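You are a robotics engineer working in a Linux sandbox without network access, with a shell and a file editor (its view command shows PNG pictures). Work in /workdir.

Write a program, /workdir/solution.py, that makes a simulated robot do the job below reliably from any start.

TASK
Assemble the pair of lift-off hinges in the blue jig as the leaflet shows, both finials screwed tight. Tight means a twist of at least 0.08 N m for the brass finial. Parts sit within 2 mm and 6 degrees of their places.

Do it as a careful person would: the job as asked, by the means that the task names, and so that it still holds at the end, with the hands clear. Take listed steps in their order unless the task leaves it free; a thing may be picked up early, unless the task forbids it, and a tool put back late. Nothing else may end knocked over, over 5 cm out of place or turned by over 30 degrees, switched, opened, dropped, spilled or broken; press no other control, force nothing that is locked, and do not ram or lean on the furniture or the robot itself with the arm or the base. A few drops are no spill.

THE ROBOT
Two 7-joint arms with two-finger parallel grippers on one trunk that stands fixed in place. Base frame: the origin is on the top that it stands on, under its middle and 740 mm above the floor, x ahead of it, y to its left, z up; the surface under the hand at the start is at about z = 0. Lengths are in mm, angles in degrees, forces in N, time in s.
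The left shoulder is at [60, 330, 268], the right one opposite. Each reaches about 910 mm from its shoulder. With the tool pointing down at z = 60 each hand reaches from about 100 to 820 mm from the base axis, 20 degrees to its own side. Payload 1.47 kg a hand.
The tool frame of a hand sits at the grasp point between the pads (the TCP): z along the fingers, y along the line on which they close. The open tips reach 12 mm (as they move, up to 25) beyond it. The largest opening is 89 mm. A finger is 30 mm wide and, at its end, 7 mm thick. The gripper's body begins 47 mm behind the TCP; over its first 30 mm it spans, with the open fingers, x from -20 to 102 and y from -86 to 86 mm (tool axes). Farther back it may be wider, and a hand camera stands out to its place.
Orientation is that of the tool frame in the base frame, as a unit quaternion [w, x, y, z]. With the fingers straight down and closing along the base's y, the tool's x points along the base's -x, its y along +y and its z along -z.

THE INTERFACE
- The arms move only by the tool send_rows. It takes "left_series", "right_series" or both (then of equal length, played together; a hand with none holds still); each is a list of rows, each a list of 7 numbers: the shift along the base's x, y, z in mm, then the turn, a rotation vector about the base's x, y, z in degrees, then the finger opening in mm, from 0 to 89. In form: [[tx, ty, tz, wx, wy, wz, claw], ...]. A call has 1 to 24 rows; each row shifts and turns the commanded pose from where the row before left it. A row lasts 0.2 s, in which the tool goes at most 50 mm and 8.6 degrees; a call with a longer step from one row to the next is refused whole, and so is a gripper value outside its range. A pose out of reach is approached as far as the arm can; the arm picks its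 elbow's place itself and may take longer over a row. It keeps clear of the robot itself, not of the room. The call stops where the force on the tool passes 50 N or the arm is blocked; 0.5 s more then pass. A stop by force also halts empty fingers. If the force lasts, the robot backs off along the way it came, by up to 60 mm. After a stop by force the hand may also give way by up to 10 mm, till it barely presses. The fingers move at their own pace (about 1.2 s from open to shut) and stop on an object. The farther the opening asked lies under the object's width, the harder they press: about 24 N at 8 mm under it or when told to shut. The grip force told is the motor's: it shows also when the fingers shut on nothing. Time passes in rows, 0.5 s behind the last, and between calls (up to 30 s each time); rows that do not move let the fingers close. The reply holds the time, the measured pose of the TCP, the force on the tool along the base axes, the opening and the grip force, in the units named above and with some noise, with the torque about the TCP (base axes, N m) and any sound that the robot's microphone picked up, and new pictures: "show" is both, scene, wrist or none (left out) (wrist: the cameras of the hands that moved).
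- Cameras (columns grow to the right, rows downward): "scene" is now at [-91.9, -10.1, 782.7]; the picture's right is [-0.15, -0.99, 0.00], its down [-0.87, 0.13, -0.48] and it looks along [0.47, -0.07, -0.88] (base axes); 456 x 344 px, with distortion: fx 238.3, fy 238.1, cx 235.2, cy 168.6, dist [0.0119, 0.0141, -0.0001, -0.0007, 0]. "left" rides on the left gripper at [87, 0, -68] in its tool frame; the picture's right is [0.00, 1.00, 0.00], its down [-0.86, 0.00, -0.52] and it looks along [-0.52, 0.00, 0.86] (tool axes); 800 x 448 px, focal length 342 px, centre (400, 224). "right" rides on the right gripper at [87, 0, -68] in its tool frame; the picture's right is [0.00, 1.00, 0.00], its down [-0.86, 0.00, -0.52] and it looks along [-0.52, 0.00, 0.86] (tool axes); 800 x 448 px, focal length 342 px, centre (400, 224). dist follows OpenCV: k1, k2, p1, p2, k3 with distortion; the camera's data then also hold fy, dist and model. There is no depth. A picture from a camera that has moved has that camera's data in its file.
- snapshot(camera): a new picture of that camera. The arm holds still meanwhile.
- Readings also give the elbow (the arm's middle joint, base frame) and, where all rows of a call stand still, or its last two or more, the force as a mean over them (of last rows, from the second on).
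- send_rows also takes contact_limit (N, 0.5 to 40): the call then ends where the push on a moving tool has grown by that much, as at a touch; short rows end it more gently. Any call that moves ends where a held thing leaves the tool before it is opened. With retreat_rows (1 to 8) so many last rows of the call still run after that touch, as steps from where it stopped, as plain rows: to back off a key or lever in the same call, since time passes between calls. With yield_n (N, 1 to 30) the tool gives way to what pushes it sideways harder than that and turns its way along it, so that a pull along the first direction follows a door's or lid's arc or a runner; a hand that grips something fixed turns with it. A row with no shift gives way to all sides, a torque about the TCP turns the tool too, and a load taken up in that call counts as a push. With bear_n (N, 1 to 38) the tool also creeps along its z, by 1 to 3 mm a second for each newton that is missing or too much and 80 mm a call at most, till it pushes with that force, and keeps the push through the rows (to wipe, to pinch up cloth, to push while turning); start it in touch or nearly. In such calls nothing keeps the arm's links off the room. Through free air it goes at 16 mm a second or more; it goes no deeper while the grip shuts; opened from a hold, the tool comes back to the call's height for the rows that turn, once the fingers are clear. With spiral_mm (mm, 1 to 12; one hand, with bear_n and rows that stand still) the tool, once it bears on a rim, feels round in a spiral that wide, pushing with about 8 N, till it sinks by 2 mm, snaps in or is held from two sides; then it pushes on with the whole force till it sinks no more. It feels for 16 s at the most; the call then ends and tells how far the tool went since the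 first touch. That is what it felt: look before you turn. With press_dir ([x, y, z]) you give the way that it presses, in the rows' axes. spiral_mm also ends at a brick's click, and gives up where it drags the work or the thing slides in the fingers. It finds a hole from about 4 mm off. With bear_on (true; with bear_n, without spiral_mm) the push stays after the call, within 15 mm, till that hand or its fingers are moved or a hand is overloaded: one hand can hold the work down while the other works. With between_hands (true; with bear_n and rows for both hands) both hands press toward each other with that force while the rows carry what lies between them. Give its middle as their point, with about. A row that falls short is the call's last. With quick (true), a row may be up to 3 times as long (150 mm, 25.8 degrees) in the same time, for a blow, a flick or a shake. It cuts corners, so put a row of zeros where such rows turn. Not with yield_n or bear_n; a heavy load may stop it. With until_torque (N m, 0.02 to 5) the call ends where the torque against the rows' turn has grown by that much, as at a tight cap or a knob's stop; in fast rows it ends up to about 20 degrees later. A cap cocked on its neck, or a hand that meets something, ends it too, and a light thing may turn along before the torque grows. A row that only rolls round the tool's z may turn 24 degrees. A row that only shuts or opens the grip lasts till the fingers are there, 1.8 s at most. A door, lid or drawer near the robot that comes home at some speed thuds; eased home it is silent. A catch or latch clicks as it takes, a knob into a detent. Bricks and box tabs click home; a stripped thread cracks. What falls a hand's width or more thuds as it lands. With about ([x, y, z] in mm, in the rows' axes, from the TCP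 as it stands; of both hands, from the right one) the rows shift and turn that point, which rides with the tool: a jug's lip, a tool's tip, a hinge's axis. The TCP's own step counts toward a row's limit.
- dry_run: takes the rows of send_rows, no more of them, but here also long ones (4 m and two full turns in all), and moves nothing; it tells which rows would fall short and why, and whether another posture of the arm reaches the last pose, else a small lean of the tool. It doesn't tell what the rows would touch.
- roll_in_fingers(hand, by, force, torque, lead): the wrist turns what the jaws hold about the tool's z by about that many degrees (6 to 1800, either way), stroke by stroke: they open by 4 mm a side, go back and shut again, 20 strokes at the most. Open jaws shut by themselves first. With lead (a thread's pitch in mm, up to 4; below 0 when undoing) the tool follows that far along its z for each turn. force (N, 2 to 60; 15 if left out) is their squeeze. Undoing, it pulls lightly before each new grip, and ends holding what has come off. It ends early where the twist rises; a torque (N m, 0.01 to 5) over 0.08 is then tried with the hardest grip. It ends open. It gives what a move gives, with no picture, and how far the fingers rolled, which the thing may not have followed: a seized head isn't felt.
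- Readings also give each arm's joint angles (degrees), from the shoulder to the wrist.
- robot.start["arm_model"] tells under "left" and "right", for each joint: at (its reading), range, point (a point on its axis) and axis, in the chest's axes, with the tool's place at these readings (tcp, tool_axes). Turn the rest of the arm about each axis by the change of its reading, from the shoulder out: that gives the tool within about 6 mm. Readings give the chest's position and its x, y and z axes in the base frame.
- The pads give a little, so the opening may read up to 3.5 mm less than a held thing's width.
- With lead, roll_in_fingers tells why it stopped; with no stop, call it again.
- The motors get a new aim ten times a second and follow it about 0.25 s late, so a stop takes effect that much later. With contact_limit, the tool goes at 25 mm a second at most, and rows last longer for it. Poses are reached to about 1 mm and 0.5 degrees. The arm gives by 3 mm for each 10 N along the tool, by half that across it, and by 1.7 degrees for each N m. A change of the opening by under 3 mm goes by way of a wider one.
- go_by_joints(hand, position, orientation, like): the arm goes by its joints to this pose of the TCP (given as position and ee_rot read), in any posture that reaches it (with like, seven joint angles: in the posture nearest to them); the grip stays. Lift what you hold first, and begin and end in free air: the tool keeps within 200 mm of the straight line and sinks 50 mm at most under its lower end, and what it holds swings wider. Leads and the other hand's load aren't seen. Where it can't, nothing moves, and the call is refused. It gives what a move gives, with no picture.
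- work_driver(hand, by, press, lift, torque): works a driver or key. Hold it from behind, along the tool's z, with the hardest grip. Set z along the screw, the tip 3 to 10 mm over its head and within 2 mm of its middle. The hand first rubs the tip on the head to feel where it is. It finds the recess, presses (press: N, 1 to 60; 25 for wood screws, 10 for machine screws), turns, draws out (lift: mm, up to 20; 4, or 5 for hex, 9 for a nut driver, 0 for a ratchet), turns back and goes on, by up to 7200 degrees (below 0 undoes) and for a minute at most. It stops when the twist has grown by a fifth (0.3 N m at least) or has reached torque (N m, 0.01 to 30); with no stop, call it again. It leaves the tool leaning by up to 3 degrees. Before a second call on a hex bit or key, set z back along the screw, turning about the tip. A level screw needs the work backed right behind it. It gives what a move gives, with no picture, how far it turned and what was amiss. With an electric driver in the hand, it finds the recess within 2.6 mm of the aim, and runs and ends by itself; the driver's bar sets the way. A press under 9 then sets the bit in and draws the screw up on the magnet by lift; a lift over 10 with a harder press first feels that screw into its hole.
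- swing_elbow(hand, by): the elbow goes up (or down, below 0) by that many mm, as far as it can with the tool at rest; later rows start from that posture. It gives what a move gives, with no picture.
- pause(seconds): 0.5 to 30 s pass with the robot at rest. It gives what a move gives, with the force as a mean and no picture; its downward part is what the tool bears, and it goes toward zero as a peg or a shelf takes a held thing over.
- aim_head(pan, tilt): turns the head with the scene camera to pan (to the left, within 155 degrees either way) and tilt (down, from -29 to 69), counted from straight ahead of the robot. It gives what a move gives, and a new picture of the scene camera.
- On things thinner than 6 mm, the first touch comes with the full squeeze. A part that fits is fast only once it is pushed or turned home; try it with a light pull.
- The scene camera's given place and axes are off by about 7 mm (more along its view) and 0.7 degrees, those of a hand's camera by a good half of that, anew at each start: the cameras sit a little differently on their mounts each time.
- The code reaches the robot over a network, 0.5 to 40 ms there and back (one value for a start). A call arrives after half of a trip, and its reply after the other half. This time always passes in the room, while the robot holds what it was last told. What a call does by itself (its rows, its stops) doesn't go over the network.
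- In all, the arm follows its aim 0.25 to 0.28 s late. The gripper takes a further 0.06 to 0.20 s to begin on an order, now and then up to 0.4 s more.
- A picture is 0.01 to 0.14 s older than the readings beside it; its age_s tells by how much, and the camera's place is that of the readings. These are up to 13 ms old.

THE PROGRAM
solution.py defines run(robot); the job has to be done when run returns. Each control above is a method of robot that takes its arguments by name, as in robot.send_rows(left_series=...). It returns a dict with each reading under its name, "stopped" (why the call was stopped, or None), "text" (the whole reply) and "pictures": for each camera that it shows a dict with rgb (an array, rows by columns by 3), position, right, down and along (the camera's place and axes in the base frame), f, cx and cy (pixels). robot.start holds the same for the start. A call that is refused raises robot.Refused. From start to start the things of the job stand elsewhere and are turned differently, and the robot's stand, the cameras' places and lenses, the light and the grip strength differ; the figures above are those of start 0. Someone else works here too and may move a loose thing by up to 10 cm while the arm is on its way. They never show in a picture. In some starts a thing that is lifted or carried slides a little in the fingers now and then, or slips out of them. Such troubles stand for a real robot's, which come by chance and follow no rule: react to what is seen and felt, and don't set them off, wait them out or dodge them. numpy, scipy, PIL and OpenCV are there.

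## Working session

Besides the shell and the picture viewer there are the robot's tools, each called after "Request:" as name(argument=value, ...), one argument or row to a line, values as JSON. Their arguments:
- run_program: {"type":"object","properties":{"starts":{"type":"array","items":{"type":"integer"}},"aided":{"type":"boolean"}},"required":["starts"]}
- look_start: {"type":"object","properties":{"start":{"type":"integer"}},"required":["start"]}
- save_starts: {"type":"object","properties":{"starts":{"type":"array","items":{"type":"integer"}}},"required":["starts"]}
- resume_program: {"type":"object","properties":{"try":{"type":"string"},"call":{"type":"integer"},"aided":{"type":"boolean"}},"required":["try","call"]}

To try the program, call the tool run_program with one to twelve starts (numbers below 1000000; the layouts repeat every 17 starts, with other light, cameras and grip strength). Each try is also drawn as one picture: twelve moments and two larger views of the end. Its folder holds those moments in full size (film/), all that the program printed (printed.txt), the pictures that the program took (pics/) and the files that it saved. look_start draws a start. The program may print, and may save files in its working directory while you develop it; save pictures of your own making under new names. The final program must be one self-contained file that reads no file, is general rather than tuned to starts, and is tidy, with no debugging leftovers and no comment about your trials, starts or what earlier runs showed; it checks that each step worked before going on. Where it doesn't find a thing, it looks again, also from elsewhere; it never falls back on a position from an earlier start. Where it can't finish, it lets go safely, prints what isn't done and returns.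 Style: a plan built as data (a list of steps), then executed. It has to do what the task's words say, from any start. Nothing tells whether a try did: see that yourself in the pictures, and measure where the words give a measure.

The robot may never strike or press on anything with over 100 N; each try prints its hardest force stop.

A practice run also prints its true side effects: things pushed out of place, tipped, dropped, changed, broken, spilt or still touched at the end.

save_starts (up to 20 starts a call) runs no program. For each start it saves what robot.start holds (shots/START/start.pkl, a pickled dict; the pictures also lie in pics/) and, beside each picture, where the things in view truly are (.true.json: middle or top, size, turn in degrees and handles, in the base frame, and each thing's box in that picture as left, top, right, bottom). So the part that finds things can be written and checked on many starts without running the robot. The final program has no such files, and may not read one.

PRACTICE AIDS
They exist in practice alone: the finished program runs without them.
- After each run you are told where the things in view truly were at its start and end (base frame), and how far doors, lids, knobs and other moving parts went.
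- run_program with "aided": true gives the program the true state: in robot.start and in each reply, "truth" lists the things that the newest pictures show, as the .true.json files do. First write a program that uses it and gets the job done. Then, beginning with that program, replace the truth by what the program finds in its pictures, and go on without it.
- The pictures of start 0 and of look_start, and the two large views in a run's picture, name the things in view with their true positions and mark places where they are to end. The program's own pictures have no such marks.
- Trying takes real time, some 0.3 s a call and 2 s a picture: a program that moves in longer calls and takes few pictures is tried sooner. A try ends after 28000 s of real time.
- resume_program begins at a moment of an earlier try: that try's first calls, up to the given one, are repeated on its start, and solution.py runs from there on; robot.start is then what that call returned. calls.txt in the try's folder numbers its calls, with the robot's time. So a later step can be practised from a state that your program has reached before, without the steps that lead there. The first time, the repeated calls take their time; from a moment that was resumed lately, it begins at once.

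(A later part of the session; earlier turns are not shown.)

```bash
cd /workdir && cat src/40_search.py src/55_grasps.py src/60_bench.py
```

```text
# ---------------------------------------------------------------- finding things by colour and outline

class Search:
    """Looks for a kind of thing in some views, past the bodies that are already known."""

    def __init__(self, kind, views, known, spot=None):
        self.kind, self.shape, self.known = kind, SHAPES[kind], known
        self.mirrors = COLOURS[kind] == "steel"     # if so, its steep faces may show the colour of the table
        self.near = [] if spot is None else [body for body in known if body.gap(spot) < 90]
        if spot is not None:
            views = [view for view in views if view.sees(spot[None])[0]]
            views = sorted(views, key=lambda view: norm(view.camera.p - spot))[:5]
        self.views, self.maps = views, []
        for view in views:
            free = view.uncovered([body for body in known if body.kind not in FIXTURES])
            if self.near:
                free &= view.uncovered([body for body in self.near if body.kind in FIXTURES], spot[2] + 4)
            self.maps.append(view.evidence(COLOURS[kind], free))

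    def spots(self, lo, hi, cell=3.0):
        """The middles of the patches between two corners on whose colour the views agree, largest first."""
        grid = np.stack(np.meshgrid(*(np.arange(a, b + 1, step) for a, b, step in zip(lo, hi, (cell, cell, 2 * cell))),
                                    indexing="ij"), -1)
        votes = [view.pick(image, grid) for view, image in zip(self.views, self.maps)]
        agreed = np.sum(votes, axis=0) / (np.count_nonzero(votes, axis=0) + 0.7 * (len(votes) > 1) + 1e-3)
        plan = (agreed.max(axis=2) > 0.45).astype(np.uint8)
        plan = cv2.morphologyEx(plan, cv2.MORPH_CLOSE, np.ones((3, 3), np.uint8))
        _, labels, stats, _ = cv2.connectedComponentsWithStats(plan)
        _, width, length = np.sort(np.ptp(self.shape.bounds, axis=0))
        least = (5 * width if self.mirrors else 0.2 * width * length) / cell ** 2
        weight = np.maximum(agreed - 0.3, 0) ** 2
        return [np.average(grid[labels == i].reshape(-1, 3), axis=0, weights=weight[labels == i].ravel())
                for i in 1 + np.argsort(-stats[1:, cv2.CC_STAT_AREA]) if stats[i, cv2.CC_STAT_AREA] >= least]

    def cover(self, turns, middles):
        """For many poses at once: the colour evidence inside the silhouettes, and their size."""
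        points, areas = self.shape.skin
        points = (points - self.shape.middle) @ turns.transpose(0, 2, 1) + middles[:, None]
        areas = areas @ turns.transpose(0, 2, 1)
        trust = np.clip(2 * unit(areas)[..., 2] - 0.3, 0.05, 1) if self.mirrors else 1
        total, size = np.zeros((2, len(turns)))
        for view, image in zip(self.views, self.maps):
            values, sight = view.pick(image, points), (view.camera.p - middles) / 250
            values = np.maximum(values, trust * values)
            seen = np.maximum(areas @ (sight / (sight ** 2).sum(axis=1, keepdims=True) ** 1.5)[:, :, None], 0)[..., 0]
            total, size = total + (values * seen).sum(axis=1), size + (np.abs(values) * seen).sum(axis=1)
        return total - size * 0.03 * np.maximum(-points[..., 2].min(axis=1), 0), size

    def climb(self, turns, middles, spread, keep=12):
        """Improves the best of these poses by random steps; spread is their first size, in the base's axes."""
        best = np.argsort(-self.cover(turns, middles)[0])[:keep]
        turns, middles = turns[best], middles[best]
        for scale in np.geomspace(1, 0.15, 16):
            steps = RANDOM.normal(size=(len(turns), 24, 6)) * spread * scale
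            steps *= RANDOM.random(steps.shape) < 0.45
            steps[:, 0] = 0
            turns = from_rotvec(steps[..., 3:].reshape(-1, 3)) @ np.repeat(turns, 24, axis=0)
            middles = (middles[:, None] + steps[..., :3]).reshape(-1, 3)
            scores = self.cover(turns, middles)[0].reshape(-1, 24)
            best = (scores.argmax(axis=1) + 24 * np.arange(len(scores)))[np.argsort(-scores.max(axis=1))]
            turns, middles = turns[best], middles[best]
        return [Pose(R, middle - R @ self.shape.middle) for R, middle in zip(turns, middles)]

    def standing(self, middle, reach, yaws, axes):
        """Likely poses of a big thing that stands on the table within reach of middle, turned by up to yaws."""
        offsets = RANDOM.uniform(-1, 1, (1500, 3)) * (*reach, 0)
        turns = from_rotvec(np.outer(RANDOM.uniform(-yaws, yaws, 1500), Z)) @ axes
        return self.climb(turns, middle + offsets, vec(*np.multiply(reach, 0.15), 0, 0, 0, 0.2 * yaws), 5)

    def judge(self, pose, reaches=(4, 2, 2), slack=FREE):
        """The thing fitted to the edges from this pose on, with a merit that is near 1 where it really lies."""
        body = Body(self.kind, self.shape, pose, slack, Pose(None, pose.at(self.shape.middle)))
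        fit([body], self.views, reaches, self.near, spacing=1.5)
        (total,), (size,) = self.cover(body.pose.R[None], body.middle[None])
        body.merit, body.cover = body.support * (3 + total / (size + 0.01)) / 4, max(total, size / 2)
        return body

    def confirm(self, pose, slack):
        """The same for a pose that is expected. Leaves and upright pins mirror what is round them: edges will do."""
        body = self.judge(pose, (7, 4, 2, 2), slack)
        if "leaf" in self.kind or self.kind == "pin" and pose.R[2, 2] ** 2 > 0.5:
            body.merit = max(body.merit, 0.85 * body.support)
        body.merit *= body.heights.min() > -4 and has_its_colour(body, self.views, self.near)
        return body

    def level_under(self, points):
        """The height of the table, or of the highest top of a fixture, that is under one of the points."""
        tops = [round(hi[2] + 0.3) for body in self.near if body.kind in FIXTURES for lo, hi in body.shape.boxes
                if inside(body.pose.local(points), (*lo[:2], hi[2] - 4), (*hi[:2], math.inf)).any()]
        return max(tops, default=0)

    def at_rest(self, body):
        """A round part fitted anew as standing, and as lying, squarely on what is under it."""
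        for axis in (Z, body.pose.R[:, 2] * (1, 1, 0) + 0.01 * X, -Z)[:2 + (self.kind == "finial")]:
            R = axes_from(axis, X)
            pose = Pose(R, body.middle - R @ self.shape.middle)
            points = pose.at(self.shape.probes)
            foot = points[points[:, 2] < points[:, 2].min() + 0.5]
            drop = foot[:, 2].min() - self.level_under((foot + foot.mean(axis=0)) / 2)
            if abs(drop) < 8:
                yield self.judge(pose.shifted(-drop * Z), slack=RESTING)

    def candidates(self, spot):
        """The thing fitted at a spot, from each of the distinct poses in which it covers most of its colour."""
        span, middle = self.shape.length, self.shape.middle
        turns = Rotation.random(1500, RANDOM).as_matrix()
        middles = spot + RANDOM.normal(size=(1500, 3)) * (1 + span / 40)
        middles[:, 2] -= self.mirrors * turns[:, 2, 2] ** 2 * RANDOM.uniform(0, span / 2, 1500)
        poses = self.climb(turns, middles, vec(*[2 + span / 20] * 3, 18, 18, 18))
        flips = [turn(axis, 180) for axis in ((X, Y, Z) if "leaf" in self.kind else [X] * (self.kind == "finial"))]
        poses[1:1] = [poses[0] @ Pose(flip, middle - flip @ middle) for flip in flips]
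        axes, distinct = [0, 2] if "leaf" in self.kind else [2], []
        for pose in poses:
            if all(max(angle_between(pose.R[:, i], other.R[:, i]) for i in axes) > 25 for other in distinct):
                distinct.append(pose)
        return [self.judge(pose, (3 + span // 12, 3 + span // 30, 3, 2, 2)) for pose in distinct[:6]]

    def by_knuckle(self, spot):
        """A leaf fitted by way of its knuckle, round which the plate is swung till it meets edges."""
        knuckle = max(Search("knuckle", self.views, self.known, spot).candidates(spot), key=lambda body: body.merit)
        behind = Pose(None, -np.mean(self.shape.rods[0][:2]) * Z)
        poses = [Pose(knuckle.pose.R @ turn(X, flip) @ turn(Z, spin), knuckle.middle) @ behind
                 for flip, spin in itertools.product((0, 180), range(0, 360, 15)) if knuckle.merit > 0.3]
        bodies = [self.judge(pose, (8, 4)) for pose in poses if pose.at(self.shape.probes)[:, 2].min() > -8]
        return [self.judge(body.pose, (5, 3, 2, 2)) for body in sorted(bodies, key=lambda body: -body.support)[:4]]

    def part_at(self, spot):
        """The likeliest way in which a part lies at this spot."""
        bodies, resting = self.candidates(spot), []
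        if self.kind == "finial":
            bodies = [body for body in bodies if body.pose.R[2, 2] > -0.5] or bodies
        if "leaf" not in self.kind:
            resting = [rest for body in bodies for rest in self.at_rest(body)]
        elif max(body.merit for body in bodies) < 0.65:
            bodies += self.by_knuckle(spot)
        for body in bodies + resting:       # a part neither sinks into things, nor floats, nor rests on the robot
            gap = min(body.room([other for other in self.near if other.kind != "robot"], 12), body.heights.min())
            body.merit *= np.interp(gap, (-5, -1.5, 4, 12), (0.3, 1, 1, 0.3)) * (body.room(self.near, 0) > -5 or 0.3)
        return max(bodies + resting, key=lambda body: body.merit * body.cover * (1.15 if body in resting else 1))


# ---------------------------------------------------------------- ways to take hold of a part

HOVER = 45.0

# From its upper end: where the fingers are on a part's x axis, how far down its z axis the tips come, the width there,
# and how much of that depth may be given up to a lean of the hand.
FROM_ABOVE = {"frame leaf": (29, 72, 3, 0), "door leaf": (26, 72, 3, 0), "pin": (0, 55, 7.8, 4),
              "ring": (0, 1.1, 15.8, 1.8), "finial": (0, 9, 16.6, 3)}
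# From its side: places along its z axis with the x of both sides there, and how far past them the tips may come.
ACROSS = {"door leaf": ([(25, 8.2, 40), (33, 8.2, 40), (17, 8.2, 40)], (5, 3, 1.4)),
          "frame leaf": ([(25, -8, 50), (35, -8, 50)], (5, 3, 1.4)),
          "pin": ([(18, -3.9, 3.9), (8, -3.9, 3.9)], (3.4,)),
          "ring": ([(3, -7.9, 7.9), (8, -7.9, 7.9)], (7, 4)),
          "finial": ([(z, -8.3, 8.3) for z in (12, 9, 15, 18, 20, 22)], (7.3, 5, 3))}
# Anyhow: two corners between which the middle of a pinch may lie, the axis along which the fingers shut, and the width.
PINCHES = {"door leaf": [((24, 0, 10), (24, 0, 36), X, 31.8), ((16, 0, 60), (16, 0, 90), X, 48),
                         ((24, 0, 10), (36, 0, 90), Y, 3), ((0, -6, 76.5), (0, 6, 76.5), Z, KNUCKLE)],
           "frame leaf": [((29, 0, 64), (29, 0, 90), X, 41.8), ((21, 0, 10), (21, 0, 40), X, 58),
                          ((24, 0, 10), (46, 0, 90), Y, 3), ((0, -6, 23.5), (0, 6, 23.5), Z, KNUCKLE)],
           "pin": [((0, 0, 4), (0, 0, 72), X, 7.8), ((0, 0, 38), (0, 0, 38), Z, PIN_LENGTH)],
           "ring": [((0, 0, 2), (0, 0, 4), X, 15.8), ((0, 0, 3), (6, 0, 3), Z, RING_HEIGHT)],
           "finial": [((0, 0, 8), (0, 0, 19), X, 16.6)]}
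FINGERS = solid([((-15, -7, -15), (15, 7, tip_reach(0)))])       # the shut fingers' ends


class Grasp:
    """The tool's pose at a part, for fingers that shut to width there; or for shut ones that go on by stroke."""

    def __init__(self, use, tool, part_pose, width, cost, play=None, stroke=None):
        self.use, self.width, self.cost, self.stroke = use, width, cost, stroke
        self.tool, self.part_pose, self.hold = tool, part_pose, tool.inv() @ part_pose
        self.opening = min(width + (play if play is not None else 12 if width > 25 else 17 if width > 5 else 21), 89)
        self.up = Z if use == PUSH else steepest(tool.R[:, 1])

    def above(self, height):
        return self.tool.shifted(height * self.up)

    def room(self, part, others):
        """How far the hand stays from other things on its way; 0 if there is no way."""
        down = [Body("hand", hand_shape(round(self.opening)), self.above(height)) for height in (1.8, 8, 18, 30, HOVER)]
        along = [down[0].moved(self.above(1).shifted(share * self.stroke))
                 for share in np.linspace(0, 1, 7) if self.use == PUSH]
        room = 8.0
        for hand in down + along:
            room = hand.room(others, room)
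            if room < 1.5 or hand.heights.min() < 0.3 or hand in down and hand.room([part], 2) < 2:
                return 0
        return room * (Body("hand", hand_shape(round(self.width)), self.above(3.5)).room(others, 1) > -0.5)


def steepest(normal):
    """The way up within the plane that has this normal."""
    return unit(Z - normal * normal[2] + 1e-6 * X)


def levelled(direction):
    """A direction, tipped toward the level by as much as the fingers put up with."""
    level = unit(direction * (1, 1, 0) + 1e-6 * X)
    return unit(direction + (level - direction) * min(1, 12 / max(angle_between(level, direction), 1)))


def flipped(part_pose, kind):
    middle = SHAPES[kind].middle
    return part_pose @ Pose(turn(X, 180), middle - turn(X, 180) @ middle)


def tool_from_above(kind, spin=0, lean=0):
    """The tool's pose in the axes of a part held for assembly; with spin 0 the camera is on a leaf's knuckle side."""
    x, tips, width, spare = FROM_ABOVE[kind]
    R = attitude(spin, lean)
    rising = R[:, 0] * np.sign(lean)
    corner = vec(x, 0, tips) - rising * (1, 1, 0) * min(15, spare / max(rising[2], 1e-6))
    return Pose(R, corner + 15 * rising - tip_reach(width) * R[:, 2])


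def grasps_from_above(kind, pose):
    width = FROM_ABOVE[kind][2]
    if pose.R[2, 2] < 0.5:
        return
    if "leaf" in kind:
        yield from (Grasp(FIT, pose @ tool_from_above(kind, spin), pose, width, spin / 180) for spin in (0, 180))
        return
    for spin, lean in itertools.product(range(0, 360, 15), (0, 12, -12, 22, -22)):
        spun = Pose(axes_from(pose.R[:, 2], X) @ turn(Z, spin), pose.p)
        use = STAND if kind == "finial" and lean else FIT
        yield Grasp(use, spun @ tool_from_above(kind, 0, lean), spun, width, abs(lean) / 40)


def grasps_across(kind, pose):
    """Grasps from the side after which a part can be stood up, or be taken by the other hand."""
    axis = pose.R[:, 2]
    if abs(axis[2]) > 0.93:
        return
    if "leaf" not in kind:
        pose = Pose(axes_from(axis, np.cross(Z, axis)), pose.p)
    closing = levelled(pose.R[:, 0])
    down = unit(np.cross(closing, axis))
    down = down * -np.sign(down[2])
    places, depths = ACROSS[kind]
    leans = (30, 45, 60) if kind in ("finial", "ring") else (0, 15, -15)
    for (rank, (z, *sides)), depth, lean, sense in itertools.product(enumerate(places), depths, leans, (1, -1)):
        contacts, width = pose.at([(x, 0, z) for x in sides]), sides[1] - sides[0]
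        sine, cosine = math.sin(math.radians(lean)), math.cos(math.radians(lean))
        forward = down * cosine - axis * sine
        corner = contacts.mean(axis=0) + down * (depth + abs(np.diff(contacts @ down)[0]) / 2)
< truncated lines 249-338 >
...(turn(Z, spin))
        across, contact = pose.R @ axis, pose.at(lo + np.subtract(hi, lo) * (first, first, second))
        closing = turn(Z, skew * (width < 20)) @ levelled(across)
        forward = turn(closing, lean) @ -steepest(closing)
        R = axes_from(forward, math.copysign(1, sense) * np.cross(closing, forward))
        tool = Pose(R, contact + R @ (aside, 0, depth + abs(across @ forward) * width / 2 - tip_reach(width)))
        cost = 4 / depth + 4 / (15 - abs(aside)) + 6 / play + norm(contact - part.middle) / 40 + abs(skew) / 30
        grasp = Grasp(SHIFT, tool, pose, width, cost + 3 * abs(closing[2]) * (width > 7), play)
        hand = tool.at(hand_points(round(grasp.opening)))
        return grasp, min(self.room(hand), 2 * part.gap(hand).min() - 2.5, 50 * (-0.45 - forward[2]))

    def push(self, which, target, bearing, behind, lower, yaw, lean, roll):
        """A stroke of the shut fingers made of these numbers, with its least margin."""
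        (cost, shift), point = self.slides[int(which)], self.points[int(target)]
        way, R = unit(shift), attitude(yaw, lean) @ turn(X, roll)
        tool = Pose(R, point - behind * turn(Z, bearing) @ way)
        tool.p[2] = point[2] - lower - (FINGERS.probes @ R[2]).min()
        before, after = (FINGERS.distance(tool.local(self.points - ahead * way)) for ahead in (0, 8))
        lever = np.cross(way, self.points[after < after.min() + 1].mean(axis=0) - self.part.middle)[2]
        hand = tool.at(hand_points(0)) - Z
        rooms = [self.room(hand + share * shift) for share in (0, 0.25, 0.5, 0.75, 1.1)]
        cost += abs(lever) / 10 + 5 / max(-after.min(), 1)
        margin = min(*rooms, 3 * before.min() - 6, -1 - 2 * after.min())
        return Grasp(PUSH, tool, self.part.pose, 0, cost, 0, shift + 4 * way), margin

    def breed(self, make, lows, highs):
        """Grasps made of random numbers between lows and highs; the best are varied further, each by itself."""
        def rank(values):
            grasp, margin = make(*values)
            tightness = 6 / min(margin, 6) if margin > 2 else 11 - 4 * margin
            return grasp.cost + tightness + self.strain(grasp.tool)

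        spread, highs = np.subtract(highs, lows), np.subtract(highs, 1e-6)
        draws = sorted(RANDOM.uniform(lows, highs, (4000, len(lows))), key=rank)[:20]
        for scale in np.geomspace(0.2, 0.02, 20):
            steps = RANDOM.normal(0, scale, (len(draws), 15, len(lows))) * spread
            steps *= RANDOM.random(steps.shape) < 0.4
            draws = [min([draw, *np.clip(draw + tries, lows, highs)], key=rank) for draw, tries in zip(draws, steps)]
        return [grasp for grasp, margin in itertools.starmap(make, draws) if margin > 1]

    def grasps(self):
        found = self.breed(self.pinch, (0, 0, 0, 0, -12, -60, -12.5, 1.4, 5.5, -1),
                           (len(PINCHES[self.part.kind]), 360, 1, 1, 12, 60, 12.5, 15, 17, 1))
        if self.slides:
            found += self.breed(self.push, (0, 0, -90, 8, 0, -180, -55, -35),
                                (len(self.slides), len(self.points), 90, 25, 8, 180, 55, 35))
        return found


# ---------------------------------------------------------------- what stands on the table

# A part's place in the jig: its yaw at the left station, its height, and how far above that it begins to enter.
PLACES = {"frame leaf": (90, 10, 18), "pin": (0, 22, 35), "ring": (0, 57, 41), "door leaf": (-90, 10, 35),
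          "finial": (0, 105, 4)}
# Where a part is first looked for, on the jig's left: its yaw, its middle, and how far round that it may lie.
STORES = {"frame leaf": (90, (20, 239, 58), 0), "pin": (0, (-85, 195, 46), 0), "ring": (0, (-85, 240, 27), 75),
          "door leaf": (-90, (20, 330, 58), 900), "finial": (0, (0, 240, 13), 900)}
LOOSE = ("finial", "door leaf")
HOLDERS = (("rack", rack_shape, (20, 280, 0)), ("block", block_shape, (-85, 240, 0)))
LEAFLET_MIDDLE, LEAFLET_LEAN = (230, 0, 134), 29.5
PATCH = vec(-290, -470, 0), vec(190, 470, 0)      # the corners of this job's patch of the table, from the jig
FREE_TOP = vec(-400, -590, 0), vec(380, 470, 0)   # the same for all of the table on which a part can roll about
KEEP_CLEAR = (((390, -700, 0), (490, 700, 500)),                                      # the wall
              ((-420, 470, 0), (390, 900, 45)), ((-420, 670, 0), (390, 900, 200)),    # the neighbours' things
              ((-420, -680, 0), (390, -900, 200)))
CONVINCING = 0.42                                 # the least merit at which a part counts as found
FAINT, PLAIN = 0.38, 0.48                         # the supports at which an assembled part may be, and is, still there


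def name_of(kind, side):
    return f"{HANDS[side < 0]} {kind}"


class Part(Body):
    def __init__(self, kind, side, jig):
        (yaw, height, self.entry), (store_yaw, store, self.scatter) = PLACES[kind], STORES[kind]
        self.side, self.goal = side, jig @ Pose(turn(Z, side * yaw), (0, side * STATION, height))
        self.store = jig @ Pose(turn(Z, side * store_yaw), vec(1, side, 1) * store) @ Pose(None, -SHAPES[kind].middle)
        super().__init__(kind, SHAPES[kind], self.store)
        self.name = name_of(kind, side)
        self.sure, self.done = False, False      # whether its pose is known, and whether it is assembled
        self.failures, self.misses = 0, 0        # how often a step with it went wrong, and how often it did not enter
        self.fumbles = collections.Counter()     # how often each sort of grasp was tried where it lies

    def ways_in_store(self):
        """Its poses in its holder. A pin that has fallen back into its hole may lean there, to any side."""
        hole = Pose(None, (0, 0, 8))
        leans = itertools.product((4, 8), range(0, 360, 20)) if self.kind == "pin" else ()
        return [self.store] + [self.store @ hole @ Pose(turn(turn(Z, bearing) @ X, lean)) @ hole.inv()
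                               for lean, bearing in leans]

    def off_goal(self):
        """How far it is from its place: aside and in height (mm), and in angle (degrees)."""
        shift = self.middle - self.goal.at(self.shape.middle)
        yaw, _, tilt = map(angle_between, self.pose.R.T, self.goal.R.T)
        if self.kind in ("pin", "ring"):
            tilt = min(tilt, 180 - tilt)
        return norm(shift[:2]), shift[2], max(tilt, yaw) if "leaf" in self.kind else tilt


class Bench:
    def __init__(self):
        self.table = Body("table", solid([((-200, -900, -40), (800, 900, 0))]), Pose())
        self.posts = [Body("robot", solid(rods=[(0, 70, 50), (0, 350, 42)]), Pose())]
        self.posts += [Body("robot", solid(rods=[(0, 14, 65), (0, 330, 51)]), Pose(None, SHOULDER * (1, side, 0)))
                       for side in SIDES]
        self.jig, self.fixtures, self.leaflet, self.limits, self.parts = Pose(None, (300, 0, 0)), [], [], [], {}

    def known(self, but=None):
        return [*self.posts, *self.fixtures, *self.leaflet, *(part for part in self.parts.values() if part is not but)]

    def obstacles(self, but=None):
        return self.known(but) + self.limits

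    def hinges(self):
        """The two hinges as they will stand in the end."""
        return [part.moved(part.goal) for part in self.parts.values()]

    def set_leaflet(self, pose):
        self.leaflet = [Body("leaflet", solid([((0, -212, -6), (170, 212, 297))]), pose)]

    def glimpse_jig(self, view):
        """Finds the jig roughly. The leaflet behind it, the wall and the neighbours' patches are kept clear of."""
        search = Search("jig", [view], self.posts)
        for spot in search.spots((100, -500, 12), (600, 500, 12), 5)[:1]:
            pose = search.standing(spot, (30, 30), 80, np.eye(3))[0]
            self.jig = Pose(pose.R, pose.p * (1, 1, 0))
            R = self.jig.R @ turn(Y, LEAFLET_LEAN)
            self.set_leaflet(Pose(R, self.jig.at(LEAFLET_MIDDLE) - R @ SHAPES["leaflet"].middle))
            self.limits = [Body("limit", solid([zone]), Pose(None, self.jig.p)) for zone in KEEP_CLEAR]
            return True
        return False

    def measure_fixtures(self, views):
        """Fits the jig, the racks and the blocks, and with them the hand cameras' places on their mounts."""
        layout = [("jig", SHAPES["jig"], vec(0, 0, 0))]
        layout += [(kind, shape(side), place * vec(1, side, 1)) for kind, shape, place in HOLDERS for side in SIDES]
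        plates, calibrations = Shape(), list(dict.fromkeys(view.calibration for view in views))
        for _, shape, place in layout:
            plates.box(*(shape.boxes[0] + place), "top")

        def fitted(pose, mounts, reaches):
            for calibration, mount in zip(calibrations, mounts):
                calibration.mount = mount
            whole = Body("jig", plates, Pose(pose.R, pose.p * (1, 1, 0)), FLAT)
            fit([whole], views, reaches, calibrations=calibrations, spacing=5)
            bodies = [Body(kind, shape, whole.pose @ Pose(None, place), np.divide(FLAT, 5))
                      for kind, shape, place in layout]
            fit(bodies, views, (3, 2, 2), calibrations=calibrations, spacing=3)
            support = np.mean([body.support for body in bodies])
            return support, bodies, [calibration.mount for calibration in calibrations]

        search = Search("jig", views, self.posts)
        rough = search.standing(self.jig.at(search.shape.middle), (40, 40), 10, self.jig.R)[0]
        best = fitted(rough, np.zeros((2, 6)), (16, 12, 8, 6, 4))
        for shift in (5 * Y, -5 * Y, 5 * X, -5 * X, 12 * Y, -12 * Y):
            again = fitted(best[1][0].pose.shifted(shift), np.divide(best[2], 2), (12, 8, 6, 4))
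            best = max(best, again, key=lambda result: result[0])
        support, self.fixtures, _ = fitted(best[1][0].pose, best[2], (3,))
        self.jig = self.fixtures[0].pose
        if support < 0.55:
            raise Trouble("the pictures do not show the jig clearly")

    def measure_leaflet(self, views, scene):
        def fitted(pose):
            sheet = Body("leaflet", SHAPES["leaflet"], pose, (10, 10, 0.3, 0.05, 0.05, 2), Pose(None, pose.p))
            fit([sheet], views, (20, 14, 8, 4, 2), spacing=5)
            return sheet

        middle, axes = self.jig.at(LEAFLET_MIDDLE), self.jig.R @ turn(Y, LEAFLET_LEAN)
        rough = [Search("leaflet", seen, self.posts).standing(middle, (110, 220), 20, axes)[0]
                 for seen in ([scene], [scene, *views])]
        shifts = list(itertools.product((0, -25, 25), (0, -12, 12, -30, 30), (0,)))
        sheets = [fitted(pose.shifted(shift)) for pose in rough for shift in shifts]
        self.set_leaflet(max(sheets, key=lambda sheet: sheet.support).pose)

    def list_parts(self, views):
        self.parts = {}
        for kind in PLACES:
            for side in SIDES:
                part = self.parts[kind, side] = Part(kind, side, self.jig)
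                part.sure = self.recognise(part, views, [] if part.scatter else [part.store], part.middle, part.scatter)
            left, right = self.parts[kind, 1], self.parts[kind, -1]
            if left.middle[1] < right.middle[1]:
                left.pose, left.sure, right.pose, right.sure = right.pose, right.sure, left.pose, left.sure

    def stack(self, side):
        """What is assembled at a station, from the bottom up."""
        return [part for part in self.parts.values() if part.side == side and part.done]

    def fit_parts(self, parts, views, slack, screens=()):
        """The parts fitted to pictures. Each is told how well these bear it out."""
        bodies, screens = [part.moved(part.pose, slack) for part in parts], [*self.fixtures[:1], *screens]
        fit(bodies, views, (6, 4, 2, 2), screens, spacing=1.5)
        for part, body in zip(parts, bodies):
            part.support = body.support * has_its_colour(body, views, bodies + screens)
        return bodies

    def measure_hinge(self, side, views, screens=()):
        """Fits what is assembled at a station, where it has a little play. Returns how far its top stands aside."""
        stack = self.stack(side)
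        if not stack:
            return np.zeros(3)
        bodies = self.fit_parts(stack, views, (0.5, 0.5, 0.01, 0.01, 0.01, 1), screens)
        shown = [body.pose.p - part.goal.p for part, body in zip(stack, bodies)
                 if part.support > 0.45 and part.kind != "ring"]
        aside = ([stack[-1].pose.p - stack[-1].goal.p] + shown)[-1] * (1, 1, 0)
        for part in stack:
            part.pose = part.goal.shifted(aside)
        return aside

    def unseen(self, side, least):
        """The assembled parts that the last fit should have shown, and found less support for than this."""
        covered = ("pin", "ring") if self.parts["door leaf", side].done else ()
        return [part for part in self.stack(side) if part.support < least and part.kind not in covered]

    def require_hinge(self, side):
        """Takes back the assembled parts that are not seen any more."""
        missing = self.unseen(side, FAINT)
        for part in missing:
            part.done, part.sure = False, False
        if missing:
            raise Trouble(f"the {missing[0].name} is no longer seen in its place")

    def review(self, views):
        """Finds all the loose parts anew."""
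        for part in self.parts.values():
            if part.scatter and not part.done:
                part.sure = self.recognise(part, views, [part.pose], part.middle, 130)

    def sightings(self, part, views, guesses, centre, reach):
        """The part as fitted at the guessed poses, and where its colour shows within reach of centre; the best first."""
        known, found = self.known(part), []
        for pose in guesses:
            middle = pose.at(part.shape.middle)
            body = Search(part.kind, views, known, middle).confirm(pose, (1, 1, 1, 0.5, 0.5, 1))
            if body.merit > CONVINCING and norm(body.middle - middle) < 5:
                body.merit += 0.03
                found.append(body)
                centre, reach = middle, min(reach, 1.5 * part.shape.length) * (middle[2] < 40)
        corners = self.jig.p + (PATCH if reach > 300 else FREE_TOP)
        lo, hi = np.clip(centre - reach, *corners), np.clip(centre + reach, *corners)
        for bottom, top in ((3, 51), (57, 123)) if reach else ():
            for spot in Search(part.kind, views, known).spots((*lo[:2], bottom), (*hi[:2], top))[:4]:
                found.append(Search(part.kind, views, known, spot).part_at(spot))
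            if any(body.merit > CONVINCING for body in found):
                break
        return sorted(found, key=lambda body: -body.merit)

    def recognise(self, part, *search):
        """Takes the part to be at the best of its sightings. Tells whether that is convincing."""
        found = [body for body in self.sightings(part, *search) if body.merit > CONVINCING]
        for body in found[:1]:
            part.pose = body.pose
        return bool(found)
```

```bash
cd /workdir && cat src/20_shapes.py src/50_arm.py; cat dev/x4.py dev/mk.sh dev/ev.sh
```

```text
# ---------------------------------------------------------------- the things of the job (mm)
# The jig's axes: x across it, y along it to the left. A part's z is its axis as assembled,
# from its lower end; a leaf's x points from the knuckle to the plate.

BLOCK_TOP, STATION = 24.0, 66.0
KNUCKLE, LEAF_HEIGHT, RING_HEIGHT, PIN_LENGTH = 47.0, 100.0, 6.0, 76.0


def slotted_blocks(shape, side, floor, top, walls, slots, pockets):
    for spans, gap in ((slots, 4.2), (pockets, 10.2)):
        for (y0, y1), half in itertools.product(spans, (1, -1)):
            shape.box((half * gap, side * y0, floor), (half * 17, side * y1, top), "top")
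    for y0, y1 in walls:
        shape.box((-17, side * y0, floor), (17, side * y1, top), "top")


def jig_shape():
    shape = Shape()
    shape.box((-36, -149.9, 0.8), (36, 149.9, 9.3))
    for side in SIDES:
        slotted_blocks(shape, side, 9, 28, [(18.3, 23.8), (118.2, 123.6)],
                       [(25.5, 55.8), (76.2, 116.5)], [(57.5, 74.5)])
        for x in (-26, 26):
            shape.box((x - 6, side * 134, 9), (x + 6, side * 146, 16), None)
    return shape


def rack_shape(side):
    shape = Shape()
    shape.box((-27.8, -87.7, 0.8), (27.8, 87.7, 7.6))
    slotted_blocks(shape, side, 7, 36.5, [(-77.4, -71.9), (-9.9, -4.4), (18.4, 23.9), (75.8, 81.4)],
                   [(-51.7, -11.5), (25.6, 55.8)], [(-70.1, -53.3), (57.4, 74.2)])
    return shape


def block_shape(side):
    shape = Shape()
    shape.box((-20.1, -70.1, 0.8), (20.1, 70.1, BLOCK_TOP))
    shape.circle((0, side * 45, BLOCK_TOP), 4)
    return shape


def knuckle_shape(start):
    shape = Shape(bore=4.2)
    shape.rod(start, start + KNUCKLE, 8, [(8, 0.5), (7.5, 0), (5.3, 0), (4.2, 1.1)])
    return shape


def leaf_shape(knuckle_from, width, hole_columns):
    shape = knuckle_shape(knuckle_from)
    shape.box((8.2, -1.5, 0), (width, 1.5, LEAF_HEIGHT))
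    outer, inner = hole_columns
    for (x, z), y in itertools.product(((outer, 12), (inner, 37), (inner, 63), (outer, 88)), (1.5, -1.5)):
        shape.circle((x, y, z), 2, Y)
    return shape


def pin_shape():
    shape = Shape()
    shape.rod(0, PIN_LENGTH, 3.9, [(3.9, 0.9), (3, 0)])
    return shape


def ring_shape():
    shape = Shape(bore=4.5)
    shape.rod(0, RING_HEIGHT, 7.9, [(7.9, 0.1), (4.5, 0)])
    return shape


def finial_shape():
    shape = Shape()
    shape.rod(0, 6, 3.3, [(3, 0)])
    shape.rod(5, 19, 8.3, [(8.3, 0.8)])
    shape.domes.append((19, 7.5))
    return shape


def solid(boxes=(), rods=()):
    shape = Shape()
    shape.rods = list(rods)
    for a, b in boxes:
        shape.box(a, b)
    return shape


SHAPES = {"frame leaf": leaf_shape(0, 50, (38, 29)), "door leaf": leaf_shape(53, 40, (30, 22)),
          "knuckle": knuckle_shape(0), "pin": pin_shape(), "ring": ring_shape(), "finial": finial_shape(),
          "jig": jig_shape(), "leaflet": solid([((0, -210, 0), (1.5, 210, 297))])}
FIXTURES = ("jig", "rack", "block")
COLOURS = {"frame leaf": "steel", "door leaf": "steel", "knuckle": "steel", "pin": "steel",
           "ring": "brass", "finial": "brass", "jig": "blue", "leaflet": "paper"}


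def tip_reach(opening):
    """How far the finger tips stand beyond the TCP: the fingers swing on 55 mm links."""
    return math.sqrt(55 ** 2 - ((min(opening, 89) - 18) / 2) ** 2) - 30


@functools.lru_cache(maxsize=None)
def hand_shape(opening, whole=True):
    """The fingers with their links and, for the whole hand, its body, camera and wrist, in the tool's axes."""
    tip, half, boxes = tip_reach(opening), opening / 2, [((-20, -50, -80), (20, 50, -47))]
    for s in (1, -1):
        boxes += [((-15.5, s * half, tip - 40), (15.5, s * (half + 7), tip)),
                  ((-10, s * half, tip - 40), (10, s * (half + 13), tip - 14)),
                  ((-17, s * (half + 2), tip - 54), (17, s * (half + 20), tip - 36)),
                  ((-17, s * (half + 8), -75), (17, s * (half + 43), tip - 50))]
    if not whole:
        return solid(boxes)
    boxes += [((-40, -62, -150), (40, 62, -77)), ((-62, -35, -145), (-30, 35, -92)), ((40, -46, -105), (106, 46, -50))]
    return solid(boxes, [(-325, -150, 55)])


# ---------------------------------------------------------------- one arm

DOWN = np.diag([-1.0, 1, -1])
SHOULDER = vec(60, 330, 268)
EASY_JOINTS = [0, -35, 0, 130, 0, 85, -90]
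# What a grasp is good for: assembly, a change of hands, standing a part up, moving it, or only pushing it along.
FIT, PASS, STAND, SHIFT, PUSH = range(5)


class Trouble(Exception):
    """Something did not go as planned."""


class Stuck(Trouble):
    """An arm does not get to where it should."""


def attitude(yaw, lean=0.0):
    """Tool axes with the fingers down, turned by yaw, and leaning so that they point to the camera's side."""
    return turn(Z, yaw) @ turn(Y, lean) @ DOWN


def swing_and_twist(R):
    """Tool axes as a rotation vector that tips the fingers from the vertical, and a yaw."""
    swing = to_rotvec(rotation_between(-Z, R[:, 2]))
    level = from_rotvec(-swing) @ R @ DOWN
    return swing, math.degrees(math.atan2(level[1, 0], level[0, 0]))


class Arm:
    def __init__(self, robot, name):
        self.robot, self.name, self.side = robot, name, 1 if name == "left" else -1
        self.calibration, self.camera_gaps = Calibration(), []
        self.load, self.hold, self.use = None, None, None    # what it holds, its pose in the tool's axes, and what for
        self.hold_width, self.hold_view = None, None         # the opening and the picture when the hold was known
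        self.read(robot.start)
        self.aim, self.claw = self.pose, min(self.opening, 89.0)

    def read(self, reply):
        w, x, y, z = reply[self.name + "_ee_rot"]
        self.pose = Pose(Rotation.from_quat([x, y, z, w]).as_matrix(), reply[self.name + "_position"])
        self.opening, self.joints = reply[self.name + "_width"], reply[self.name + "_joint angles"]
        self.stopped = reply["stopped"]
        if self.load:
            self.load.pose = self.pose @ self.hold

    def wrist(self, pose):
        """Where the wrist stands from the shoulder: ahead, to the outer side, and above."""
        return pose.at((0, 0, -247)) * (1, self.side, 1) - SHOULDER

    def bearing(self, pose):
        ahead, outward, _ = self.wrist(pose)
        return math.degrees(math.atan2(-outward, ahead))

    def strain(self, pose):
        """A guess at how awkward a pose is for the arm; above 1 it may be out of reach."""
        (swing, yaw), wrist = swing_and_twist(pose.R), self.wrist(pose)
        roll = (yaw * self.side + 0.6 * self.bearing(pose) + 10) % 360 - 180
        span = norm(wrist - 76 * unit(wrist * (1, 1, 0)))
        strain = ((roll / 160) ** 4 + (norm(swing) / 90) ** 2 + max(210 - norm(wrist[:2]), 0) / 45
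                  + max(-wrist[0], 0) / 80 + max(150 - span, 0) / 40 + max(span - 500, 0) / 70)
        return strain + 3 * max(strain - 1.5, 0)

    def bodies(self, pose):
        """The hand and its load with the TCP at this pose."""
        hand = Body("hand", hand_shape(round(self.opening if self.load else self.claw)), pose)
        return [hand, self.load.moved(pose @ self.hold)] if self.load else [hand]

    @property
    def hand(self):
        return self.bodies(self.pose)[0]

    @property
    def fingers(self):
        return Body("hand", hand_shape(round(self.opening), False), self.pose)

    def sweep(self, path, step=40.0, spin=8.4, other_way=False):
        """The poses, one for each row, along a path. Wide turns go the way that the last joint has room for."""
        poses, roll = [self.aim], self.joints[6]
        for goal in path:
            start = poses[-1]
            (swing, yaw), (end_swing, end_yaw) = swing_and_twist(start.R), swing_and_twist(goal.R)
            roll += 0.6 * (self.bearing(goal) - self.bearing(start))
            twist = (end_yaw - yaw + 180) % 360 - 180
            if abs(twist) > 25:
                ways = sorted((twist, twist - math.copysign(360, twist)), key=lambda way: abs(roll + self.side * way))
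                twist = ways[other_way]
            roll += self.side * twist
            count = math.ceil(max(1, norm(goal.p - start.p) / step, (norm(end_swing - swing) + abs(twist)) / spin))
            for share in np.arange(1, count + 1) / count:
                R = from_rotvec(swing + (end_swing - swing) * share) @ attitude(yaw + twist * share)
                poses.append(Pose(R, start.p + (goal.p - start.p) * share))
        return poses[1:]

    def rows(self, poses):
        return [[*map(float, b.p - a.p), *map(float, to_rotvec(b.R @ a.R.T)), float(self.claw)]
                for a, b in zip([self.aim, *poses], poses)]

    def can_follow(self, poses):
        corners = poses[::-math.ceil(len(poses) / 24)][::-1]
        try:
            return "every row is in reach" in self.robot.dry_run(**{self.name + "_series": self.rows(corners)})["text"]
        except self.robot.Refused:
            return False

    def follow(self, poses, **options):
        """Sends the rows. Tells whether all of them ran."""
        for first in range(0, len(poses), 24):
            start, batch = self.pose, poses[first:first + 24]
            self.read(self.robot.send_rows(**{self.name + "_series": self.rows(batch)}, **options))
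            miss = self.pose.step_to(batch[-1])
            if not self.stopped and (norm(miss[:3]) > 10 or norm(miss[3:]) > 5):
                self.stopped = f"the {self.name} arm fell short of its aim"
            self.aim = self.pose if self.stopped else batch[-1]
            if self.load:
                self.watch_load(start, near_things=bool(options))
            if self.stopped:
                return False
        return True

    def watch_load(self, start, near_things):
        """Raises Trouble if the fingers have shut further. Near other things, it may be those that they hold now."""
        part, narrower = self.load, self.opening < self.hold_width - 2.5
        if self.opening < 1.2 or "left the tool" in (self.stopped or "") or narrower and near_things:
            behind = unit(start.p - self.pose.p) * min(60, norm(start.p - self.pose.p))
            self.load, part.pose = None, part.pose.shifted(vec(*behind[:2], 10 - part.middle[2]))
            self.grip(min(self.hold_width + 20, 89))
            raise Trouble(f"the {part.name} has slipped out of the {self.name} hand")
        if narrower:
            self.use, self.hold_width = SHIFT, self.opening
            raise Trouble(f"the {part.name} has turned in the {self.name} hand")

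    def go(self, poses):
        if not self.follow(poses):
            raise Stuck(self.stopped)

    def move(self, goal, step=40.0):
        self.go(self.sweep([goal], step))

    def feel(self, goal, force, step=3.0):
        """Goes slowly toward goal. Tells whether a touch ended the way."""
        return not self.follow(self.sweep([goal], step, 2.0), contact_limit=force)

    def creep(self, goal, trust=0.0):
        """A slow move through free air, after which the aim is corrected by this share of the arm's error."""
        if self.feel(goal, 7, 5):
            raise Trouble(f"the {self.name} hand met something on its way")
        self.aim = self.aim.toward(self.pose, trust)

    def unwind(self, goal):
        """Goes to a pose in free air by the joints, if it can, into the posture that leaves them most room."""
        x, y, z, w = map(float, Rotation.from_matrix(goal.R).as_quat())
        with contextlib.suppress(self.robot.Refused):
            self.read(self.robot.go_by_joints(hand=self.name, position=goal.p.tolist(), orientation=[w, x, y, z],
                                              like=EASY_JOINTS))
            self.aim = self.pose

    def grip(self, opening):
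        self.claw = opening
        self.follow([self.aim])

    def look(self):
        view = View(self.robot.snapshot(camera=self.name)["pictures"][self.name], self.calibration, self.opening)
        self.camera_gaps.append(self.pose.p - (view.given @ MOUNT.inv()).p)
        self.calibration.shift = np.mean(self.camera_gaps, axis=0)
        return view

# ---- experiment: loads are dropped at random places on their way to the jig
import os
_rng=np.random.default_rng(int.from_bytes(os.urandom(4),'little'))
_todo={(kind,int(_rng.choice((1,-1)))) for kind in PLACES}; _carry=Job.carry_to_station; _go=Arm.go; _armed=[False]
def carry(s,arm):
    _armed[0]=(arm.load.kind,arm.load.side) in _todo; _todo.discard((arm.load.kind,arm.load.side))
    try: return _carry(s,arm)
    finally: _armed[0]=False
def go(s,poses):
    if _armed[0] and s.load:
        _armed[0]=False; k=int(_rng.integers(2,len(poses)+1)); say('@@@ dropping',s.load.name,'at row',k,'of',len(poses))
        s.follow(poses[:max(k-3,1)]); s.claw=min(s.opening+16,89); s.follow(poses[max(k-3,1):k]); say('@@@ dropped',B(s.load)); s.grip(0)
    _go(s,poses)
Job.carry_to_station=carry; Arm.go=go
TRIES=9
cd /workdir; cat src/[1-9]*.py dev/trace.py ${1:+dev/$1.py} > solution.py; python3 -m py_compile solution.py && rm -rf __pycache__
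# ev.sh run from-pattern lines: the events
sed -n "/${2:-===}/,\$p" /workdir/runs/$1/trace.txt | grep -v "^   c[0-9]* \|dry:\|hold before\|^- take\|^- find" | grep -v "${X:-NEVERMATCH}" | sed 's/([0-9.]*s)//; s/  */ /g; s/\.0\([], ]\)/\1/g' | cut -c1-${W:-130} | head -${3:-40}
```

```bash
cd /workdir && cat dev/kn2.py dev/cases.py; sed -n 96,192p src/55_grasps.py
```

```text
import sys; sys.path.insert(0,'/workdir/dev')
from off import *
from cases import CASES
for run,key,mid,sets in CASES[int(sys.argv[1])::2]:
    L=Log(run)
    for i,j in sets:
        V=L.views(*range(i,j)); b=L.bench(j-1); p=b.parts[key]; t=time.time()
        R=b.sightings(p,V,[],p.middle,130 if j-i<4 else 1000)
        print(run[:3],run[-2:],key[0][:4],(i,j),' | '.join(f"{r.merit:.2f} "+('OK' if norm(r.middle-mid)<4 else f"{r.middle.round()}") for r in R[:3]),'%.1fs'%(time.time()-t))
# run, key, true middle, view sets
CASES=[('035_start77',('frame leaf',1),(335,160,55),[(23,26),(27,39)]),
 ('033_start76',('frame leaf',1),(204,-19,50),[(39,42),(42,54)]),
 ('035_start72',('frame leaf',1),(420,116,5),[(19,22),(23,35)]),
 ('037_start72',('frame leaf',1),(351,324,74),[(19,22),(22,34)]),
 ('037_start73',('frame leaf',-1),(351,-313,74),[(20,23),(23,35)]),
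 ('037_start76',('door leaf',1),(179,-20,24),[(123,126),(126,138),(141,144),(195,198)]),
 ('037_start76',('door leaf',1),(118,-181,24),[(224,227),(227,239),(242,245),(299,302)]),
 ('037_start75',('frame leaf',1),(344,254,55),[(23,26),(26,38)]),
 ('037_start75',('frame leaf',1),(479,-198,29),[(42,45),(45,57),(60,63)]),
 ('037_start75',('frame leaf',1),(481,-194,29),[(103,106)]),
 ('037_start74',('door leaf',-1),(424,-310,5),[(187,190),(190,202)])]
CASES+=[('032_start73',('pin',1),(241,124,46),[(27,30)]),
 ('035_start78',('pin',1),(163.7,12.3,38),[(57,60),(60,72)]),
 ('035_start78',('pin',1),(216,96,5),[(47,50)]),
 ('032_start69',('pin',1),(280,-4,48),[(30,33),(33,45)])]
    if "leaf" not in kind:
        pose = Pose(axes_from(axis, np.cross(Z, axis)), pose.p)
    closing = levelled(pose.R[:, 0])
    down = unit(np.cross(closing, axis))
    down = down * -np.sign(down[2])
    places, depths = ACROSS[kind]
    leans = (30, 45, 60) if kind in ("finial", "ring") else (0, 15, -15)
    for (rank, (z, *sides)), depth, lean, sense in itertools.product(enumerate(places), depths, leans, (1, -1)):
        contacts, width = pose.at([(x, 0, z) for x in sides]), sides[1] - sides[0]
        sine, cosine = math.sin(math.radians(lean)), math.cos(math.radians(lean))
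        forward = down * cosine - axis * sine
        corner = contacts.mean(axis=0) + down * (depth + abs(np.diff(contacts @ down)[0]) / 2)
        tips = corner - 15 * np.sign(lean) * (axis * cosine + down * sine)
        tool = Pose(axes_from(forward, sense * np.cross(closing, forward)), tips - forward * tip_reach(width))
        hand, cost = Body("hand", hand_shape(round(width)), tool), 0.05 * (depths[0] - depth)
        if forward[2] > -0.45:
            continue
        if kind in ("finial", "ring"):
            line = tool.local(pose.at(np.outer(np.linspace(*((6, 18.5) if kind == "finial" else (0, 6)), 26), Z)))
            gripped = np.mean((np.abs(line[:, 0]) < 15) & (line[:, 2] < tip_reach(width)))
            if gripped >= 0.33 and (kind == "ring" or pose.local(tool.at(hand.shape.probes))[:, 2].min() > 0.5):
                yield Grasp(STAND, tool, pose, width, cost + 2 * (1 - gripped))
        elif hand.room([Body("hand", hand_shape(25), pose @ tool_from_above(kind, 90 * (kind == "pin")))]) >= 15:
            cost += 0.1 * rank + 0.3 * (tool.R[:, 0] @ axis > 0) + abs(lean) / 30 * (1 + abs(z - 55) / 20)
            yield Grasp(PASS, tool, pose, width, cost)


def useful_grasps(part):
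    poses = [part.pose, flipped(part.pose, part.kind)] if part.kind in ("pin", "ring") else [part.pose]
    families = (grasps_from_above, grasps_across)
    return [grasp for pose in poses for family in families for grasp in family(part.kind, pose)]


@functools.lru_cache(maxsize=None)
def hand_points(opening):
    """Points on the edges of the hand, closest together on the fingers."""
    fingers = Shape()
    for lo, hi in hand_shape(opening).boxes:
        if hi[2] > 0:
            fingers.box(lo, hi)
    return np.vstack([fingers.outline(X, 3)[0], hand_shape(opening).probes])


class TightSpot:
    """Finds pinches and pushes that get a part out from between other things, or from where the arms reach it badly."""

    def __init__(self, part, others, arms):
        self.part, self.arms, self.points = part, arms, part.pose.at(np.vstack([part.shape.probes, part.shape.skin[0]]))
        self.slanted = [body for body in others if body.kind == "leaflet"]
        self.corner, heights = part.middle[:2] - 300, np.zeros((600, 600), np.float32)
        blocks = [body.pose.at(list(itertools.product(*zip(*span))))
                  for body in others if body not in self.slanted for span in body.shape.spans]
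        for corners in sorted(blocks, key=lambda corners: corners[:, 2].max()):
            outline = cv2.convexHull(np.round(corners[:, :2] - self.corner).astype(np.int32))
            cv2.fillConvexPoly(heights, outline, round(corners[:, 2].max()))
        self.tops = np.unique(heights)
        self.beside = np.dstack([distance_transform_edt(heights < top) - distance_transform_edt(heights >= top)
                                 for top in self.tops]).astype(np.float32)
        plain = [grasp for grasp in useful_grasps(part) if grasp.room(part, [])]
        self.hands = [(grasp.tool, grasp.above(2).at(hand_points(round(grasp.opening))))
                      for grasp in plain[::len(plain) // 8 + 1]]
        self.slides = list(self.ways_out())

    def room(self, points):
        """Roughly how far the points stay from the other things, all but the leaflet taken as upright prisms."""
        x, y = np.clip(points[:, :2] - self.corner + 0.5, 0, 599).astype(int).T
        gaps = np.maximum(self.beside[y, x], 3 * (points[:, 2:].astype(np.float32) - self.tops) + 3).min(axis=1)
        gaps = np.min([gaps, *(body.gap(points) for body in self.slanted)], axis=0)
        return gaps.min() - 0.02 * np.count_nonzero(gaps < 0)

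    def strain(self, tool):
        return min(arm.strain(tool) for arm in self.arms)

    def awkwardness(self, move):
        """How hard the part would be to take after this move; 0 is easy."""
        plain = [np.clip(5 - self.room(move.at(points)), 0, 12) / 3 + min(self.strain(move @ tool), 4)
                 for tool, points in self.hands]
        return min(plain, default=0) + max(20 - self.room(move.at(self.points) + 6 * Z), 0) / 6

    def ways_out(self):
        """The costs and shifts of pushes that leave the part easier to take. Things by its way may turn it aside."""
        now, least = self.awkwardness(Pose()), min(self.room(self.points), 0) - 1.5
        dodges = sorted(itertools.product((0, 1.5, -1.5, 3, -3), (0, 2, -2, 4, -4)), key=norm)
        for bearing in range(0, 360, 10):
            heading, dodged = turn(Z, bearing), np.zeros(2)
            for length in range(6, 100, 6):
                for dodge in dodged + dodges:
                    R = turn(Z, dodge[1])
                    move = Pose(R, self.part.middle - R @ self.part.middle + heading @ (length, dodge[0], 0))
                    if self.room(move.at(self.points)) > least:
                        break
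                else:
                    break
                dodged, then = dodge, self.awkwardness(move)
                if now - then > 1.5 - 0.3 * self.part.failures:
                    yield length / 60 + norm(dodged) / 15 + then, heading @ X * length
```

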